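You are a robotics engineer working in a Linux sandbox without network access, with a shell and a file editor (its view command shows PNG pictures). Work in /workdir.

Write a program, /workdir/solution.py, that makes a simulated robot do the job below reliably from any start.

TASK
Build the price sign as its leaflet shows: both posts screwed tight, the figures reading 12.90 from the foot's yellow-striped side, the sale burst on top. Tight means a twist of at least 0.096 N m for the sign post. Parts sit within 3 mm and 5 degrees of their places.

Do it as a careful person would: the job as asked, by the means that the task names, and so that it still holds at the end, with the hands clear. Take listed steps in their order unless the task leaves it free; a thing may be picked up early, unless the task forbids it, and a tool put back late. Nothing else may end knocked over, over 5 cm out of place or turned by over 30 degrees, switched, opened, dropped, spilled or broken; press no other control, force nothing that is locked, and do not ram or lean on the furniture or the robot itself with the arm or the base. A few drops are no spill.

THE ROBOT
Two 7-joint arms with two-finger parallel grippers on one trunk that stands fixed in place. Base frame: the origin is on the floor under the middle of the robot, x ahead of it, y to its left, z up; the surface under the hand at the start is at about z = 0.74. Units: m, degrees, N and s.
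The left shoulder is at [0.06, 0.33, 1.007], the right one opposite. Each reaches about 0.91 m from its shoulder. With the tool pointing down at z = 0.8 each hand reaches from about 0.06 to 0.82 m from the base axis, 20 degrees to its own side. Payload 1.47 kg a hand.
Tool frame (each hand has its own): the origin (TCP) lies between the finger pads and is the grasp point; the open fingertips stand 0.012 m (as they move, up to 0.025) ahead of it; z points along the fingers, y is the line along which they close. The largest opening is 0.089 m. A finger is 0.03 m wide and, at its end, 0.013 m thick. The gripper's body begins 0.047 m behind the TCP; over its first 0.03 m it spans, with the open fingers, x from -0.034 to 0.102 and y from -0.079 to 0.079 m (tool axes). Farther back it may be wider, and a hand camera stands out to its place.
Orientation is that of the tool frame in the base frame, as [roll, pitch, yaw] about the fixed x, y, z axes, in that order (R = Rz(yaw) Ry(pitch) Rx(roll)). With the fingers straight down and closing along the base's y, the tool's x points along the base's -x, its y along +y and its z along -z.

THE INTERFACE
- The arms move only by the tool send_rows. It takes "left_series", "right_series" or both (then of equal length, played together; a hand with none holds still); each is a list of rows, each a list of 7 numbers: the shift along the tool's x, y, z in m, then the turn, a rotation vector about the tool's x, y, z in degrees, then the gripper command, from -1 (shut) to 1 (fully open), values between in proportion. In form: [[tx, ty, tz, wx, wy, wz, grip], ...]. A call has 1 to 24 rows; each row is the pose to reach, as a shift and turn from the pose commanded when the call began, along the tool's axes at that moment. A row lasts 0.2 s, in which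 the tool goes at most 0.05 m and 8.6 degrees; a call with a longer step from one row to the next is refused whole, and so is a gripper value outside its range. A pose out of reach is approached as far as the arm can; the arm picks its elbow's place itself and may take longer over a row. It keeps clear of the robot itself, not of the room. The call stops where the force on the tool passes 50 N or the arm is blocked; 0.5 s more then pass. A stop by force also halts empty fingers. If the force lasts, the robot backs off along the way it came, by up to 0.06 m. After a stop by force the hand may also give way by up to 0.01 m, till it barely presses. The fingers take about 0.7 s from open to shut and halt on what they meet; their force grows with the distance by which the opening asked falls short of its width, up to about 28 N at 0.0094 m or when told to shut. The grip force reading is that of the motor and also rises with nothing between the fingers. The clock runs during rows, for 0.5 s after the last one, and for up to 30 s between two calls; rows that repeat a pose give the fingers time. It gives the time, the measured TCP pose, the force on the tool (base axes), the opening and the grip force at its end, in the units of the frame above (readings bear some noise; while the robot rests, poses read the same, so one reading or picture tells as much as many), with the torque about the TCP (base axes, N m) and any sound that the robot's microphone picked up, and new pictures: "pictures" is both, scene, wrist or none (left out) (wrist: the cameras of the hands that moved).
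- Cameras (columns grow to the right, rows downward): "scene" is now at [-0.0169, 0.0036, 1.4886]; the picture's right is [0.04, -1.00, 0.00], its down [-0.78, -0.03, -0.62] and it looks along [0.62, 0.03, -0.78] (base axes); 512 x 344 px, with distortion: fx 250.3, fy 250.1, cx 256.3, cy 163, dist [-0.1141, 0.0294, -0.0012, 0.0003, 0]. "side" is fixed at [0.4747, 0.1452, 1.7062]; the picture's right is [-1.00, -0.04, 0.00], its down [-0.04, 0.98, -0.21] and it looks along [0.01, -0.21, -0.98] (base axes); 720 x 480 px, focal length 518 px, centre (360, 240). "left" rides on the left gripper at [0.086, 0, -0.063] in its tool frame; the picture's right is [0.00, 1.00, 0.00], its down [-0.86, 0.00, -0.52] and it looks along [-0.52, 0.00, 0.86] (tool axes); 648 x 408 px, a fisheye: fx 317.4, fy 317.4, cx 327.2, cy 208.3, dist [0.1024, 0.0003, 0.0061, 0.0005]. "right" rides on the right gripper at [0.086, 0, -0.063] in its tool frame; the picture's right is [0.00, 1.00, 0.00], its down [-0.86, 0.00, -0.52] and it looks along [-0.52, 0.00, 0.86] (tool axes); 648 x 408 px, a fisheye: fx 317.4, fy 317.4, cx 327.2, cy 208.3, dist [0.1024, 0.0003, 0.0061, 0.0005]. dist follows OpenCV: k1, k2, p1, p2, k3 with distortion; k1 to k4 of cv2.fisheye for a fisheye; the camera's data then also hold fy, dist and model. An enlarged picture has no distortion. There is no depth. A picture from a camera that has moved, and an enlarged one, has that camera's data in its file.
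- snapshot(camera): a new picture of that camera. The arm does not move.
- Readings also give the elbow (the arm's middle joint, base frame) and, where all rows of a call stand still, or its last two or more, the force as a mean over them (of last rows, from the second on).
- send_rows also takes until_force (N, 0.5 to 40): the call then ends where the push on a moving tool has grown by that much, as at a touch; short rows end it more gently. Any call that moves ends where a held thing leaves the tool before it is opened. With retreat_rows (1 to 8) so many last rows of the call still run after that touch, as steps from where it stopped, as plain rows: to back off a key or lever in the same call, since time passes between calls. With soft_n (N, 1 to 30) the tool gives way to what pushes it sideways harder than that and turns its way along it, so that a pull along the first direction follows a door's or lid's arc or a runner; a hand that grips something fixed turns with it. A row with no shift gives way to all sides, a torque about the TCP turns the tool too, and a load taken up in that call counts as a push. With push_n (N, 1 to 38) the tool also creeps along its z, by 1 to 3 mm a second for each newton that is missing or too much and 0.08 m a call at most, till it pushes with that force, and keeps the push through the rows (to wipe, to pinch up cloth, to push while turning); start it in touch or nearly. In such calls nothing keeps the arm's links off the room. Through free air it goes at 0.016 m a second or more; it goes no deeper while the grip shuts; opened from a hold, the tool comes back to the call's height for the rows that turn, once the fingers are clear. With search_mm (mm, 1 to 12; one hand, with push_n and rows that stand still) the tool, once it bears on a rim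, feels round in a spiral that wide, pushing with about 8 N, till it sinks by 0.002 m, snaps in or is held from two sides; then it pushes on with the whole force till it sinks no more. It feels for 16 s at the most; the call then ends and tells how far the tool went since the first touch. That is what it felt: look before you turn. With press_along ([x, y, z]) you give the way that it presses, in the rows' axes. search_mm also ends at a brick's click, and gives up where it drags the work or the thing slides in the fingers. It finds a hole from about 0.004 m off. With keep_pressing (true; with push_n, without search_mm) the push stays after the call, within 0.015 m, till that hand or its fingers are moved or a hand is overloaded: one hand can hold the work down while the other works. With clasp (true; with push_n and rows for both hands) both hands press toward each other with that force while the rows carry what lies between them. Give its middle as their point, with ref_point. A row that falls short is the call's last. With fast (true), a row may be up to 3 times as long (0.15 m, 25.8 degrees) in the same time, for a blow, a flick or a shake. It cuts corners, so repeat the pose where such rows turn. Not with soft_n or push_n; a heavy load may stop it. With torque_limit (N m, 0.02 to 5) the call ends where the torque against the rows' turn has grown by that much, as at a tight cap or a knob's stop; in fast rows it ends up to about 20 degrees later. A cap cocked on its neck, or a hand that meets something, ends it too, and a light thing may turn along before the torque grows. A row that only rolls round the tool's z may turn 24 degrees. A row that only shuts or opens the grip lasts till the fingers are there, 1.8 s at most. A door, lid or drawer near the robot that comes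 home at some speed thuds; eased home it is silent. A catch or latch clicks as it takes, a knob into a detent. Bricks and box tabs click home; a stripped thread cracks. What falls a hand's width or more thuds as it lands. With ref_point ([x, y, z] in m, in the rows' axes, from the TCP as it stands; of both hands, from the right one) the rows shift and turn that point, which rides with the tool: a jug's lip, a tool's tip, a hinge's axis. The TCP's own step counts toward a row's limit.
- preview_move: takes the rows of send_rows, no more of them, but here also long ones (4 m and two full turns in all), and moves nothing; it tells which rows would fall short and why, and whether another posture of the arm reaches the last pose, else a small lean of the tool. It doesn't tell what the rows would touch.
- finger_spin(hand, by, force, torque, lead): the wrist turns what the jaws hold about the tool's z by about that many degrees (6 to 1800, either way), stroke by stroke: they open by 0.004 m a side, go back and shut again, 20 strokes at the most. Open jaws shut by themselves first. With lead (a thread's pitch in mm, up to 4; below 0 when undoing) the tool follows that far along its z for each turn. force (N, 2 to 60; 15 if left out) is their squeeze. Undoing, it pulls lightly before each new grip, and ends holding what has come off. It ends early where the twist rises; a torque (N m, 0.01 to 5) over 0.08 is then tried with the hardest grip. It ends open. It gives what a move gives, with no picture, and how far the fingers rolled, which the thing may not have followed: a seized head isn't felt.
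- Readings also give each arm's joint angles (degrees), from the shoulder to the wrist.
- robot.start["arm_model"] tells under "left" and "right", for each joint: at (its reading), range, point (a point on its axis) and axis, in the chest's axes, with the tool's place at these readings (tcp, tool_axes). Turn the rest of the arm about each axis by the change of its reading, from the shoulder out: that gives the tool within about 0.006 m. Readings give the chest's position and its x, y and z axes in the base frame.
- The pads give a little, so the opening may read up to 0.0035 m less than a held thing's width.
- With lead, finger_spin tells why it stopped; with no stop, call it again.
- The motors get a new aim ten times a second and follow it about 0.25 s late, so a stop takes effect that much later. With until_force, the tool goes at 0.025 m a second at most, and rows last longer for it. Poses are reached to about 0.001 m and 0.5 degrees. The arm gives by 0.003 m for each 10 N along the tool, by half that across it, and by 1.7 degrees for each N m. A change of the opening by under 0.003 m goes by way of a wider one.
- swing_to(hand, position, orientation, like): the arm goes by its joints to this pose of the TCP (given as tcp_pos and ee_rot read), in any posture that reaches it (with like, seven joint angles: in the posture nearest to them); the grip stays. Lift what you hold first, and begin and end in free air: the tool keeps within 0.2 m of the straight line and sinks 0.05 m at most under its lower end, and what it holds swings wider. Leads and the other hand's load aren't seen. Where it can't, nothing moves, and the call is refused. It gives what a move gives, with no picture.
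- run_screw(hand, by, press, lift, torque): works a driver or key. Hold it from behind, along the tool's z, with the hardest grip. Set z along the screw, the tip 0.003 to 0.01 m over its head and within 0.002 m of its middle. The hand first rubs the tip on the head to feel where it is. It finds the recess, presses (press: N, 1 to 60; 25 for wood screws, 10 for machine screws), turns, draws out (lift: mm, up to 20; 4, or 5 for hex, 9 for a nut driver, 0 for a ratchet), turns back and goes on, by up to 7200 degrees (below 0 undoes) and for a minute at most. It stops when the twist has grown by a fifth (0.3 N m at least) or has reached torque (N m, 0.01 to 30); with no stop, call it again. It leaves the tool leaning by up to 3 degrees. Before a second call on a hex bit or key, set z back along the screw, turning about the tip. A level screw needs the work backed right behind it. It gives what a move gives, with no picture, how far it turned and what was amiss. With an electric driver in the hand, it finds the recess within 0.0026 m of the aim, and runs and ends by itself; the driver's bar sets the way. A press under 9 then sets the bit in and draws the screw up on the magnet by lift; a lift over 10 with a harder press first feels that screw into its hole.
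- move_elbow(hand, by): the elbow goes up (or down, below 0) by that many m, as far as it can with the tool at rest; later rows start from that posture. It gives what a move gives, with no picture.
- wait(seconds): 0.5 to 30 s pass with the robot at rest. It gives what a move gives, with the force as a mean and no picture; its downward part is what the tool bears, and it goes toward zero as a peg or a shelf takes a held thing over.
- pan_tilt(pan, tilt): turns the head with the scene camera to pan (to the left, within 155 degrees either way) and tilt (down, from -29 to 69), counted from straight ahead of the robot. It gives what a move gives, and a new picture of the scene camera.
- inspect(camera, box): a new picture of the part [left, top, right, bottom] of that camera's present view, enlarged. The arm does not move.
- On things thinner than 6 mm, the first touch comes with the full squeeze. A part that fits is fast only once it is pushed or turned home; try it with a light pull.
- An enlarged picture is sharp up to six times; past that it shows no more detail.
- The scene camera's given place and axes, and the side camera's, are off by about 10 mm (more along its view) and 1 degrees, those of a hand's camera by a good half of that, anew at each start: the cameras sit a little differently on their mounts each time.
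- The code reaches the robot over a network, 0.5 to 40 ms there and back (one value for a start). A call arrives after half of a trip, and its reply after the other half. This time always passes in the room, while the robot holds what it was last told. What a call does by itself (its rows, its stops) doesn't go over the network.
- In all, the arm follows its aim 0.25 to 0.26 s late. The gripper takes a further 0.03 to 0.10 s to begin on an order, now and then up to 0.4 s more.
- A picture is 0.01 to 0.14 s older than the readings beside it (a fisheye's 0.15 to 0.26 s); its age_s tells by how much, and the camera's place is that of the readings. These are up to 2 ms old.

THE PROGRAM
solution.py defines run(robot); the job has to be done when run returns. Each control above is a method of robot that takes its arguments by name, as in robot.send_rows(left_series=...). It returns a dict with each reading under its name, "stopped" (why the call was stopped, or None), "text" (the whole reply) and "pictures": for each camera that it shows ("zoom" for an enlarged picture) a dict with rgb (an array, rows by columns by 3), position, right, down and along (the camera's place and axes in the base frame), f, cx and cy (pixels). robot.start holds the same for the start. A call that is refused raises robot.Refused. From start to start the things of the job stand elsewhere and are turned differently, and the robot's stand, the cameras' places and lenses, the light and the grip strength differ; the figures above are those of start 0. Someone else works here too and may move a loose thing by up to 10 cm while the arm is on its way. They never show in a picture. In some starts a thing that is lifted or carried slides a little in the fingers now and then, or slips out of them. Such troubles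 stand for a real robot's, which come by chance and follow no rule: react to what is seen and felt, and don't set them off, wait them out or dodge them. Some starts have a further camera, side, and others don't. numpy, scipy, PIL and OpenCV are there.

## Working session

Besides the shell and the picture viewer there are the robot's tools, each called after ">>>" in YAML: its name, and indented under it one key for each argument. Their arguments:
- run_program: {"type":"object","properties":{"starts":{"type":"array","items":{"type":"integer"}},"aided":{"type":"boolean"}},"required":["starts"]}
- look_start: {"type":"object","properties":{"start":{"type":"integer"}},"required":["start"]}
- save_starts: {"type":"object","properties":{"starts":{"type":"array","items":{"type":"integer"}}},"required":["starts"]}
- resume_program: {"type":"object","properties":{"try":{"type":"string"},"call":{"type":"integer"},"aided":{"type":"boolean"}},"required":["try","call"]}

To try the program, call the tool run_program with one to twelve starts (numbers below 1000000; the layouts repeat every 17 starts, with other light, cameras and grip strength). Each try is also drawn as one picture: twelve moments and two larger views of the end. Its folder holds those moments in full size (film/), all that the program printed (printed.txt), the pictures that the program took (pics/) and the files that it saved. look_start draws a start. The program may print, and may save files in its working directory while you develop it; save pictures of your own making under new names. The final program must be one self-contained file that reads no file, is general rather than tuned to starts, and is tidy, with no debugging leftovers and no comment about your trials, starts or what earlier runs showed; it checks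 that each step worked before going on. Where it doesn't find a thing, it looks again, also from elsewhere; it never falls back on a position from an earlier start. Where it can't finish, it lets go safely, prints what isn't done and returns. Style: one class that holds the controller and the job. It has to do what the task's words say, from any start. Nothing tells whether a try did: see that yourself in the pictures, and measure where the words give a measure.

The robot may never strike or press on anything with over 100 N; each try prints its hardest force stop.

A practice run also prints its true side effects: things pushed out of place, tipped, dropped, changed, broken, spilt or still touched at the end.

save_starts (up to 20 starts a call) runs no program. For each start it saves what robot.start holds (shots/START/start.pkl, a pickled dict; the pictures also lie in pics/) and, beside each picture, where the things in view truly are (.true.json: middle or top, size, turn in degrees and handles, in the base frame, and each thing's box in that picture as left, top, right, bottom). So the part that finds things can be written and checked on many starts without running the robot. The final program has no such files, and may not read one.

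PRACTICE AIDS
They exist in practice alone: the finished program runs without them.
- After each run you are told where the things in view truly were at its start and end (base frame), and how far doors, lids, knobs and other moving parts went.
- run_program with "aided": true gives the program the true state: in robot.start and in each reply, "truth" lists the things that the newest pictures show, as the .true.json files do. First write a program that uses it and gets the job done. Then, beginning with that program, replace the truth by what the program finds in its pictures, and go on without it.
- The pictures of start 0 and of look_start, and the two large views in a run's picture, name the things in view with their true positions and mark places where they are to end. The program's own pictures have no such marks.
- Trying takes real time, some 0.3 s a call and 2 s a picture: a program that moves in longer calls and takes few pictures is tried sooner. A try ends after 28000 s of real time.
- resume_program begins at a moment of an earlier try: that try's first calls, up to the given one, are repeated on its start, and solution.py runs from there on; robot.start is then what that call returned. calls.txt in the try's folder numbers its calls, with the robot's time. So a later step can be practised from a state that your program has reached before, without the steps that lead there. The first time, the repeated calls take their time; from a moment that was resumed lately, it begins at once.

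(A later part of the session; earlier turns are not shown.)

```bash
cd /workdir && ls && wc -l geo.py see.py ctl.py eye.py job.py devjob.py dv.py && cat geo.py
```

```text
__pycache__
aid.py
core.py
ctl.py
dev.py
devjob.py
devx.py
dv.py
eye.py
geo.py
job.py
mont.py
my
old
pics
runs
see.py
shots
show.py
solution.py
start0
vis.py
  281 geo.py
  213 see.py
  168 ctl.py
  274 eye.py
  324 job.py
   98 devjob.py
   42 dv.py
 1400 total
"""Builds the price sign: two posts, the rail, the figures 12.90 and the sale burst."""
from itertools import product

import cv2
import numpy as np
from scipy.optimize import linear_sum_assignment
from scipy.spatial.transform import Rotation

TABLE = 0.74
FULL_OPENING = 0.089
FINGERTIP = 0.025
HANDS = ("left", "right")


class Record:
    """A few named values."""

    def __init__(self, **values):
        self.__dict__.update(values)


class Mishap(Exception):
    """A step went wrong; it can be tried again."""


class Unfinished(Exception):
    """The job cannot go on."""


# Poses are 4 x 4 matrices; lengths are in metres and angles in degrees.

inverse = np.linalg.inv


def shift(x=0.0, y=0.0, z=0.0):
    pose = np.eye(4)
    pose[:3, 3] = x, y, z
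    return pose


def turn(x=0.0, y=0.0, z=0.0):
    pose = np.eye(4)
    pose[:3, :3] = Rotation.from_rotvec([x, y, z], degrees=True).as_matrix()
    return pose


def apply(pose, points):
    return np.asarray(points) @ pose[:3, :3].T + pose[:3, 3]


def turn_of(pose):
    return Rotation.from_matrix(pose[:3, :3]).as_rotvec(degrees=True)


def yaw_of(pose):
    return np.degrees(np.arctan2(pose[1, 0], pose[0, 0]))


def gap(first, second):
    """Distance and angle between two poses."""
    step = inverse(first) @ second
    return np.linalg.norm(step[:3, 3]), np.linalg.norm(turn_of(step))


def ramp(value, low, high):
    return np.clip((value - low) / (high - low), 0, 1)


def between(start, goal, step):
    """Poses on the straight way to the goal, at most a row apart."""
    way, swing = goal[:3, 3] - start[:3, 3], turn_of(inverse(start) @ goal)
    count = int(np.ceil(max(1, np.linalg.norm(way) / step, np.linalg.norm(swing) / 7)))
    return [shift(*way * t) @ start @ turn(*swing * t) for t in np.arange(1, count + 1) / count]


def hand_pose(point, azimuth, lean=0.0):
    """Fingers down at the point, the camera towards the azimuth, the body leaning to that side."""
    return shift(*point) @ turn(z=azimuth) @ turn(x=180) @ turn(y=-lean)


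HAND_CAMERA = shift(0.086, 0, -0.063) @ turn(y=-31.1) @ turn(z=90)


def view_pose(point, azimuth, elevation, distance):
    """The tool pose at which the hand's camera looks at the point."""
    pose = hand_pose(point, azimuth, 58.9 - elevation)
    camera = pose @ HAND_CAMERA
    return shift(*(point - camera[:3, 2] * distance - camera[:3, 3])) @ pose


def hand_spheres(opening):
    """Balls (x, y, z, radius) in the tool frame that fill the fingers, and the rest of the hand."""
    tip = FINGERTIP - 0.013 * ramp(opening, 0.04, FULL_OPENING) ** 2
    finger = [(0.0125, 0.003, 0.003, 0.003), (0.0125, 0.003, 0.012, 0.003), (0.0125, 0.003, 0.025, 0.003),
              (0.009, 0.007, 0.017, 0.007), (0.009, 0.007, 0.032, 0.007), (0.007, 0.01, 0.047, 0.009)]
    fingers = [(i * x, j * (opening / 2 + y), tip - z, r) for x, y, z, r in finger for i in (-1, 0, 1) for j in (-1, 1)]
    halves = [(0, opening / 2 + 0.022, tip - 0.063, 0.011), (0, 0.072, -0.056, 0.012), (0, 0.076, -0.072, 0.013),
              (0.012, 0.034, -0.064, 0.019), (-0.012, 0.034, -0.064, 0.019), (0, 0.018, -0.1, 0.037)]
    body = [(x, j * y, z, r) for x, y, z, r in halves for j in (-1, 1)]
    body += [(0.012, 0, -0.064, 0.019), (-0.012, 0, -0.064, 0.019), (-0.04, 0, -0.103, 0.028), (0.09, 0, -0.08, 0.027),
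             (0.055, 0, -0.105, 0.015), (0, 0, -0.155, 0.055), (0, 0, -0.21, 0.06)]
    return np.array(fingers), np.array(body)


def arm_chain(arm, angles):
    """For each set of joint angles: the joints' points, their axes and the tool pose."""
    rotation, offset = np.tile(np.eye(3), (len(angles), 1, 1)), np.zeros((len(angles), 3))
    points, axes = [], []
    for point, axis, change in zip(arm.points, arm.axes, np.radians(angles - arm.at).T):
        points.append(rotation @ point + offset)
        axes.append(rotation @ axis)
        rotation = rotation @ Rotation.from_rotvec(change[:, None] * axis).as_matrix()
        offset = points[-1] - rotation @ point
    tool = np.tile(np.eye(4), (len(angles), 1, 1))
    tool[:, :3, :3], tool[:, :3, 3] = rotation @ arm.tool, rotation @ arm.tcp + offset
    return np.stack(points, 1), np.stack(axes, 1), tool


def arm_solve(arm, poses):
    """Joint angles with the elbow up for each tool pose, and the degrees left to the nearest limit."""
    goal, goal_z = poses[:, :3, 3], poses[:, :3, 2]
    way = goal - 0.25 * goal_z - arm.points[0]
    angles = np.tile([0.0, 25.0, -20.0, 95.0, 0.0, 70.0, 0.0], (len(poses), 1))
    angles[:, 0] = arm.axes[0][2] * np.degrees(np.arctan2(way[:, 1], way[:, 0])) + 20
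    free = [0, 1, 3, 4, 5]
    for _ in range(16):
        points, axes, tool = arm_chain(arm, angles)
        tcp, z = tool[:, :3, 3], tool[:, :3, 2]
        error = np.hstack([goal - tcp, 0.2 * (goal_z - z)])
        slope = np.dstack([np.cross(axes, tcp[:, None] - points), 0.2 * np.cross(axes, z[:, None])])[:, free]
        step = np.linalg.solve(slope @ slope.transpose(0, 2, 1) + 2e-4 * np.eye(5), slope @ error[..., None])[..., 0]
        angles[:, free] += np.degrees(step / np.maximum(1, np.abs(step).max(1, keepdims=True) / 0.35))
        angles[:, 3] = np.maximum(angles[:, 3], 30)
    x, goal_x = tool[:, :3, 0], poses[:, :3, 0]
    angles[:, 6] = np.degrees(np.arctan2((np.cross(x, goal_x) * axes[:, 6]).sum(1), (x * goal_x).sum(1)))
    spare = np.minimum(np.minimum(angles - arm.range[:, 0], arm.range[:, 1] - angles).min(1) - 8, angles[:, 3] - 38)
    return angles, np.where(np.abs(error).max(1) < 1e-3, spare, -1)


# The things. Each has its origin under its middle, x along its width and its front towards -y.

def block(length, width, bottom, top, x=0.0, y=0.0):
    return np.array([(x + i * length / 2, y + j * width / 2, z) for i in (-1, 1) for j in (-1, 1) for z in (bottom, top)])


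def rod(radius, bottom, top, x=0.0):
    return np.array([(x + radius * np.cos(a), radius * np.sin(a), z) for a in np.radians(range(0, 360, 30)) for z in (bottom, top)])


def star():
    """The burst's head: its core and its twelve spikes."""
    angles = np.radians(range(0, 360, 15))
    reach = np.tile([1, 0.76], 12)
    rim = np.c_[0.056 * reach * np.cos(angles), 0.0952 + 0.0338 * reach * np.sin(angles)]
    pieces = [rim[1::2]] + [rim[[i - 1, i, i + 1]] for i in range(0, 24, 2)]
    return [np.array([(x, y, z) for x, z in piece for y in (-0.002, 0.002)]) for piece in pieces]


def pinch(tip, azimuth, lean):
    """A grasp with the fingertips at that point of the part."""
    return hand_pose(tip, azimuth, lean) @ shift(z=-FINGERTIP)


def side_grasps(azimuth, height, beyond, width):
    """Slanting grasps for a part that has fallen over; the fingertips' corners reach so far beyond its middle."""
    grasps = []
    for side, lean, sign in product((azimuth, azimuth + 180), (40, 50, 60, 70, 80), (-1, 1)):
        corner = 0.0125 * np.cos(np.radians(lean)) + 0.003 * (1 - np.sin(np.radians(lean)))
        tip = apply(turn(z=side), (sign * (corner - beyond), 0, height))
        grasps.append(Record(pose=pinch(tip, side, sign * lean), width=width, firm=False))
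    return grasps


def top_grasps(poses, width):
    return [Record(pose=pose, width=width, firm=True) for pose in poses]


def kind_of(name, solids, looks, attitudes=(np.eye(4),), **traits):
    """A kind of thing: the convex solids it fills, those that show in each tint, and the ways it can stand or lie."""
    corners = np.vstack(solids)
    middle = (corners.min(0) + corners.max(0)) / 2
    return Record(**dict(dict(shade=-1.0, fallen_looks=looks, play=0.0, flips=[turn(z=0), turn(z=180)], grasps=[]), **traits),
                  name=name, solids=solids, looks=looks, corners=corners, middle=middle,
                  radius=np.linalg.norm(corners - middle, axis=1).max(),
                  boxes=np.array([(solid.min(0), solid.max(0)) for solid in solids]),
                  attitudes=[shift(*-apply(way, middle)[:2], -apply(way, corners)[:, 2].min()) @ way for way in attitudes])


def looks_of(kind, pose):
    return kind.looks if pose[2, 2] > 0.7 else kind.fallen_looks


def middle_of(thing):
    return apply(thing.pose, thing.kind.middle)


STUDS = (-0.06, 0.06)
SOCKETS = dict(zip("1290", (-0.0787, -0.034, 0.034, 0.0787)))
PEGS = (-0.04, 0.04)
RACK_SLOTS = 0.067 * (np.arange(6) - 2.5)
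FOOT_TOP, POST_BODY, THREAD, SOCKET_FLOOR, HOLDER_FLOOR = 0.017, 0.07, 0.004, 0.015, 0.008
FOOT_TRAIL = 0.135
HOVER = 0.03
UPRIGHT, FLAT = np.eye(4), turn(x=90)

FOOT = kind_of(
    "foot", [block(0.199, 0.09, 0, 0.016)] + [block(0.008, 0.008, 0, 0.029, x) for x in STUDS],
    dict(dark=[block(0.199, 0.0776, 0, 0.016, y=0.0058)],
         yellow=[block(0.184, 0.012, 0.016, 0.0165, y=-0.039), block(0.184, 0.0003, 0.0075, 0.0165, y=-0.045)]),
    shade=0.006, flips=[UPRIGHT])

POST_SOLIDS = [rod(0.01, 0, POST_BODY), rod(0.004, POST_BODY, 0.083)]
POST = kind_of(
    "post", POST_SOLIDS, dict(pale=[rod(0.01, POST_BODY - 0.0004, POST_BODY)]), (UPRIGHT, turn(y=90)),
    fallen_looks=dict(pale=POST_SOLIDS), depth=0.012, turns=range(0, 360, 30),
    grasps=top_grasps([pinch((0, 0, 0.02), a, 0) for a in range(0, 360, 30)], 0.02) + side_grasps(0, 0.038, 0.008, 0.02))

RAIL_SOLIDS = [block(0.2035, 0.0216, 0, 0.017), block(0.0193, 0.0113, 0.017, 0.039)]
RAIL_SOLIDS += [block(0.0425, 0.0112, 0.017, 0.0295, x) for x in SOCKETS.values()]
RAIL = kind_of(
    "rail", RAIL_SOLIDS, dict(red=RAIL_SOLIDS), (UPRIGHT, FLAT), depth=0.013, turns=(0, 180),
    grasps=top_grasps([pinch((0, 0, 0.019 + 0.016 * abs(np.sin(np.radians(lean)))), a, lean)
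                       for a in (0, 180) for lean in (0, 12, -12, -24, -36)], 0.0115))

TILE_SOLIDS = [block(0.036, 0.0045, 0, 0.056)]
TILE = kind_of(
    "tile", TILE_SOLIDS, dict(pale=TILE_SOLIDS), (UPRIGHT, FLAT, turn(y=90)), depth=0.015, turns=(0,), play=0.7,
    flips=[turn(z=a) @ way for a in (0, 180) for way in (UPRIGHT, shift(z=0.056) @ turn(y=180))],
    grasps=top_grasps([pinch((0, 0, 0.0185 + abs(lean) / 4000), a, lean) for a in (0, 180) for lean in (0, 12, -12, 24, -24, -36)], 0.0045)
    + side_grasps(90, 0.033, 0.0018, 0.036))

BURST_SOLIDS = [block(0.012, 0.004, 0, 0.07)] + star()
BURST = kind_of(
    "burst", BURST_SOLIDS, dict(yellow=BURST_SOLIDS), (UPRIGHT, FLAT), depth=0.025, turns=(0, 180), play=2.5,
    grasps=top_grasps([pinch((0, 0, 0.094), a, lean) @ shift(z=0.02 - abs(lean) / 2000)
                       for a in (0, 180) for lean in (0, 15, -15, -30, -40, -50, -60)], 0.004)
    + side_grasps(90, 0.045, 0.0016, 0.012))

RACK = kind_of("tile rack", [block(0.41, 0.03, 0, HOLDER_FLOOR)] + [block(0.044, 0.013, 0, 0.023, x) for x in RACK_SLOTS], {})
HOLDER = kind_of("post holder", [block(0.13, 0.05, 0, HOLDER_FLOOR)] + [block(0.008, 0.008, 0, 0.02, x) for x in PEGS], {})
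STAND = kind_of("burst stand", [block(0.06, 0.04, 0, HOLDER_FLOOR), block(0.026, 0.018, 0, 0.034)], {})
FULL_RACK = kind_of("row of tiles", RACK.solids, dict(pale=[block(0.036, 0.0045, 0.02, 0.064, x) for x in RACK_SLOTS]))
FULL_HOLDER = kind_of("pair of posts", HOLDER.solids, dict(pale=[rod(0.01, 0.0776, 0.078, x) for x in PEGS]))
FULL_STAND = kind_of("burst in its stand", STAND.solids, dict(yellow=[solid + (0, 0, HOLDER_FLOOR) for solid in star()]))
LEAFLET = kind_of("leaflet", [block(0.43, 0.02, -0.01, 0.3, y=0.01)],
                  dict(pale=[block(0.42, 0, 0, 0.03)], ink=[block(0.135, 0, 0.03, 0.092, 0.125)]), flips=[UPRIGHT])
LEAFLET.attitudes = [turn(x=-27)]

# The centre lines of the printed figures, in millimetres across and up the tile.
STROKES = {
    "0": [(0, 49), (5, 47), (8, 41), (8, 29), (5, 23), (0, 21), (-5, 23), (-8, 29), (-8, 41), (-5, 47), (0, 49)],
    "1": [(-5, 44), (1, 49), (1, 21)],
    "2": [(-7, 44), (-4, 48), (0, 49), (5, 47), (7, 42), (5, 36), (-8, 21), (8, 21)],
    "5": [(7, 49), (-6, 49), (-7, 37), (0, 39), (6, 36), (8, 30), (5, 23), (0, 21), (-7, 24)],
    "7": [(-8, 49), (8, 49), (-2, 21)],
    "9": [(8, 41), (5, 35), (0, 33), (-5, 35), (-8, 41), (-5, 47), (0, 49), (5, 47), (8, 41), (8, 28), (5, 23), (0, 21), (-6, 24)],
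}


def sits(kind, pose, place):
    """Whether a part with this measured pose is in that place."""
    step = inverse(place) @ pose
    angle = np.degrees(np.arccos(min(1, step[2, 2]))) if kind is POST else np.linalg.norm(turn_of(step))
    return np.hypot(*step[:2, 3]) < 0.004 and abs(apply(step, kind.middle)[2] - kind.middle[2]) < 0.0025 and angle < 5


def unrolled(pose):
    """A fallen post's pose with its y axis level."""
    return pose if pose[2, 2] > 0.7 else pose @ turn(z=np.degrees(np.arctan2(pose[2, 1], pose[2, 0])))


def levelled(kind, pose):
    """The pose set level on the table, a holder's plate or the foot, if it nearly is so."""
    axis = pose[:3, np.argmax(np.abs(pose[2, :3]))]
    middle = apply(pose, kind.middle)
    level = shift(*middle) @ turn(*np.degrees(np.cross(axis * np.sign(axis[2]), (0, 0, 1)))) @ shift(*-middle) @ pose
    for height in (0, HOLDER_FLOOR, 0.016):
        resting = shift(z=TABLE + height - apply(level, kind.corners)[:, 2].min()) @ level
        if np.linalg.norm(apply(resting, kind.corners) - apply(pose, kind.corners), axis=1).max() < 0.003:
            return resting
    return None
```

```bash
cd /workdir && cat see.py
```

```text
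from geo import *


# Pictures. A view is an enlarged picture with the pose of its camera.

def tints(rgb):
    """How much each pixel looks like each material, from 0 to 255."""
    logs = np.log(cv2.GaussianBlur(rgb.astype(np.float32), (0, 0), 0.8) + 4)
    warm, sunny, light = logs[..., 0] - logs[..., 1], logs[..., 1] - logs[..., 2], logs.mean(2)
    table = (np.abs(warm - 0.26) < 0.18) & (np.abs(sunny - 0.43) < 0.22)
    if not table.any():
        table = ~table
    warm, sunny, light = (value + usual - np.median(value[table]) for value, usual in ((warm, 0.22), (sunny, 0.4), (light, 0)))
    red = ramp(warm, 0.45, 0.85) * ramp(warm - sunny, -0.1, 0.2)
    yellow = ramp(sunny - warm, 0.4, 0.9) * ramp(warm, -0.25, -0.1)
    grey = ramp(warm + sunny, 0.52, 0.22) * ramp(warm, -0.35, -0.2) * ramp(warm, 0.35, 0.2)
    wood = ramp(warm + sunny, 0.3, 0.5) * ramp(sunny, 0.1, 0.25) * ramp(warm, 0, 0.1) * (1 - red) * (1 - yellow)
    pale, dark = grey * ramp(light, -0.5, -0.1), grey * ramp(light, 0.3, -0.1)
    return {name: np.uint8(255 * tint) for name, tint in
            dict(red=red, yellow=yellow, grey=grey, wood=wood, pale=pale, dark=dark, ink=1 - pale).items()}


def project(view, points):
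    local = apply(inverse(view.camera), points)
    return np.clip(view.f * local[..., :2] / np.maximum(local[..., 2:], 1e-3) + view.centre, -2e4, 2e4)


def sample(image, pixels):
    pixels = np.float32(pixels).reshape(len(pixels), -1, 2)
    return np.float32(cv2.remap(image, pixels, None, cv2.INTER_LINEAR)) / 255


def silhouette(shape, pieces):
    mask = np.zeros(shape, np.uint8)
    for pixels in pieces:
        cv2.fillConvexPoly(mask, cv2.convexHull(np.int32(np.round(pixels * 8))), 255, shift=3)
    return mask


def hidden(eye, points, things):
    """Which points lie behind or inside one of the things."""
    result = np.zeros(len(points), bool)
    for thing in things:
        back = inverse(thing.pose)
        start = apply(back, points)
        way = apply(back, eye) - start + 1e-9
        way /= np.linalg.norm(way, axis=1, keepdims=True)
        low, high = ((thing.kind.boxes[:, side] + inset - start[:, None]) / way[:, None] for side, inset in ((0, 5e-4), (1, -5e-4)))
        result |= (np.maximum(low, high).min(2) > np.maximum(np.minimum(low, high).max(2), 0)).any(1)
    return result


def outline(view, solids):
    """Points along the solids' outline in the view, with the outward directions in the picture."""
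    pieces = [project(view, solid) for solid in solids]
    points, normals = [np.zeros((0, 3))], [np.zeros((0, 2))]
    for solid, pixels in zip(solids, pieces):
        ring = cv2.convexHull(np.float32(pixels), returnPoints=False)[:, 0]
        for first, second in zip(ring, np.roll(ring, -1)):
            way = pixels[second] - pixels[first]
            length = np.hypot(*way)
            if 3 < length < 4000:
                count = int(np.ceil(length / 9))
                points.append(solid[first] + (np.arange(count)[:, None] + 0.5) / count * (solid[second] - solid[first]))
                normals.append(np.tile(way[::-1] * (1, -1) / length, (count, 1)))
    points, normals = np.vstack(points), np.vstack(normals)
    if len(points):
        outer = sample(silhouette(view.free.shape, pieces), project(view, points) + 2.5 * normals)[:, 0] < 0.3
        points, normals = points[outer], normals[outer]
    return points, normals


def edge_offsets(view, tint, pixels, normals, reach):
    """How far out from each pixel the tint ends, and how clearly."""
    steps = np.arange(-reach - 6, reach + 6.1, 0.5)
    lines = [np.clip(pixels[:, None] + steps[:, None] * normals[:, None] + normals[:, None, ::-1] * (side, -side),
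                     0, np.array(view.free.shape[::-1]) - 1) for side in (-1.5, 0, 1.5)]
    share, colour, free = (np.mean([sample(image, line) for line in lines], 0) for image in (view.tints[tint], view.rgb, view.free))
    contrast = (share[:, 7:-17] - share[:, 17:-7]) * free[:, 7:-17] * free[:, 17:-7]
    best = np.argmax(contrast * np.exp(-0.5 * (steps[12:-12] / reach) ** 2), 1)
    change = np.linalg.norm(np.gradient(colour, axis=1), axis=2)
    rows = np.arange(len(pixels))[:, None]
    peak = best + 7 + np.argmax(change[rows, best[:, None] + 7 + np.arange(11)], 1)
    near = peak[:, None] + np.arange(-4, 5)
    weight = np.maximum(change[rows, near] - 0.4 * change[rows, peak[:, None]], 1e-9)
    return np.average(steps[near], 1, weight), contrast[rows[:, 0], best]


def edges(view, part, others, reach):
    """The visible points of the part's outline, and where the picture has them.

    Each row holds a point, the pixels by which it moves outward for a metre along each axis,
    its offset in pixels and the contrast of the edge found."""
    rows, eye = [np.zeros((0, 8))], view.camera[:3, 3]
    for tint, solids in looks_of(part.kind, part.pose).items():
        points, normals = outline(view, [apply(part.pose, solid) for solid in solids])
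        if not len(points):
            continue
        pixels = project(view, points)
        seen = (sample(view.free, pixels)[:, 0] > 0.9) & (points[:, 2] >= TABLE + part.kind.shade)
        seen &= ~hidden(eye, points, [thing for thing in others if thing is not part] + [part] * (solids is not part.kind.solids))
        if seen.any():
            points, normals, pixels = points[seen], normals[seen], pixels[seen]
            slope = np.stack([((project(view, points + step) - pixels) * normals).sum(1) for step in 1e-5 * np.eye(3)], 1) / 1e-5
            rows.append(np.column_stack([points, slope, *edge_offsets(view, tint, pixels, normals, reach)]))
    return np.vstack(rows)


def agreement(views, part, others):
    """The share of the part's visible outline that the views bear out, and the weight of that evidence."""
    found = np.vstack([edges(view, part, others, 2) for view in views])
    borne_out = np.sum(ramp(found[:, 7], 0.1, 0.35) * ramp(np.abs(found[:, 6]), 3.5, 2))
    return borne_out / (len(found) + 3), borne_out - 0.35 * len(found)


# How many millimetres and degrees a thing is likely to be off: along and about x, y and z.
ON_TABLE = (25, 25, 0, 0, 0, 4)
ANYHOW = (10, 10, 10, 12, 12, 12)


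def nudge(change):
    return shift(*change[:3] / 1000) @ turn(*change[3:])


def leverage(frame, found):
    """The pixels by which each edge moves for a millimetre along, and a degree about, the frame's axes."""
    arm, slope = found[:, :3] - frame[:3, 3], found[:, 3:6]
    return np.hstack([slope @ frame[:3, :3] / 1000, np.radians(np.cross(arm, slope) @ frame[:3, :3])])


def adjust(views, parts, others, spread, reaches=(16, 8, 4, 3), axes=np.eye(4), mount_spread=(0,) * 6):
    """Moves the parts, and the camera on its mount, till the outlines fit the views. Returns the camera's move.

    The spreads say how many millimetres and degrees each is likely to be off."""
    spreads = np.r_[np.tile(spread, len(parts)), mount_spread] + 1e-4
    total, mount = np.zeros(len(spreads)), np.eye(4)
    for reach in reaches:
        frames = [shift(*middle_of(part) - axes[:3, 3]) @ axes for part in parts]
        slopes, offsets = [], []
        for view, (index, part) in product(views, enumerate(parts)):
            found = edges(view, part, others, reach)
            found = found[found[:, 7] > 0.25]
            slope = np.zeros((len(found), len(parts) + 1, 6))
            slope[:, index], slope[:, -1] = leverage(frames[index], found), -leverage(view.camera, found)
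            slopes.append(slope.reshape(-1, len(spreads)))
            offsets.append(found[:, 6])
        slopes, offsets, step = np.vstack(slopes), np.concatenate(offsets), np.zeros(len(spreads))
        for scale in reach * np.array([1, 0.5, 0.3, 0.2, 0.2]):
            weighted = 0.3 * slopes.T / (scale ** 2 + (offsets - slopes @ step) ** 2)
            step = np.linalg.solve(weighted @ slopes + np.diag(spreads ** -2), weighted @ offsets - total / spreads ** 2)
        total += step
        *moves, camera_move = (nudge(change) for change in step.reshape(-1, 6))
        for part, frame, move in zip(parts, frames, moves):
            part.pose = frame @ move @ inverse(frame) @ part.pose
        for view in views:
            view.camera = view.camera @ camera_move
        mount = mount @ camera_move
    return mount


def search(views, kind, poses, radius, step, known=(), count=1):
    """Slides the poses, which differ by turns about the upright, over the table as far as the radius.

    Returns the best (score, pose) pairs. The known things are left out of the pictures."""
    looks, span, ring = looks_of(kind, poses[0]), int(radius / step), np.ones((7, 7), np.uint8)
    corners = np.vstack([solid for solids in looks.values() for solid in solids])
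    placed = np.vstack([apply(pose, corners) for pose in poses])
    middle = placed.mean(0)
    half = span + int(1.5 * np.linalg.norm(placed - middle, axis=1).max() / step) + 6
    grid = middle + step * np.dstack([*np.mgrid[-half:half + 1, -half:half + 1][::-1], np.zeros((2 * half + 1,) * 2)])
    scores = np.zeros((len(poses), len(looks), 2 * span + 1, 2 * span + 1), np.float32)
    for view in views:
        eye, pixels = view.camera[:3, 3], project(view, grid)
        covered = silhouette(view.free.shape, [project(view, apply(thing.pose, solid)) for thing in known for solid in thing.kind.solids])
        free = sample(view.free & ~cv2.dilate(covered, ring), pixels)
        for layer, (tint, solids) in enumerate(looks.items()):
            share = sample(view.tints[tint], pixels) * free
            doubt = share + 0.4 * (1 - free)
            for score, pose in zip(scores[:, layer], poses):
                rays = [apply(pose, solid) - eye for solid in solids]
                pieces = [(eye + ray * (middle[2] - eye[2]) / np.minimum(ray[:, 2:], -0.01) - middle)[:, :2] / step + half for ray in rays]
                low = np.clip(np.int32(np.vstack(pieces).min(0)) - 4, span, 2 * half - span - 1)
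                high = np.clip(np.int32(np.vstack(pieces).max(0)) + 6, low + 1, 2 * half - span + 1)
                window = np.s_[low[1] - span:high[1] + span, low[0] - span:high[0] + span]
                inner = silhouette((high - low)[::-1], [piece - low for piece in pieces])
                for image, mask, sign in ((share, inner, 1), (doubt, cv2.dilate(inner, ring) - inner, -1)):
                    score += sign * cv2.matchTemplate(image[window], np.float32(mask / (mask.sum() + 1)), cv2.TM_CCORR)
    scores = np.maximum(scores / len(views), 0).prod(1) ** (1 / len(looks))
    best, results = scores.max(0), []
    for _ in range(count):
        row, column = np.unravel_index(best.argmax(), best.shape)
        results.append((best[row, column], shift((column - span) * step, (row - span) * step) @ poses[scores[:, row, column].argmax()]))
        cv2.circle(best, (int(column), int(row)), int(0.03 / step), -1, -1)
    return results


def legibility(views, pose, figure, others):
    """How well the front of a tile at that pose shows the figure: up to 1, and middling if no view shows the front."""
    across, up = np.meshgrid(np.arange(-13, 14), np.arange(17, 54))
    ink = cv2.polylines(np.zeros((4 * 37, 4 * 27), np.uint8), [4 * np.int32(STROKES[figure]) - (-54, 66)], False, 255, 18)
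    ink = cv2.resize(ink, (27, 37), interpolation=cv2.INTER_AREA).ravel()
    face, scores = np.column_stack([across.ravel(), np.full(across.size, -2.3), up.ravel()]) / 1000, []
    for view in views:
        eye, points = view.camera[:3, 3], apply(pose, face)
        sight = apply(inverse(pose), eye) - TILE.middle
        seen = (sample(view.free, project(view, points))[:, 0] > 0.9) & ~hidden(eye, points, others)
        if -sight[1] < 0.25 * np.linalg.norm(sight) or seen.mean() < 0.55:
            continue
        for x, z in product((-0.0015, 0, 0.0015), repeat=2):
            light = sample(view.rgb, project(view, apply(pose, face[seen] + (x, 0, z))))[:, 0].sum(1)
            contrast = light.std() / light.mean()
            scores.append(-np.corrcoef(light, ink[seen])[0, 1] * ramp(contrast, 0.1, 0.25) if contrast > 0.1 else 0)
    return max(scores, default=0.4)
```

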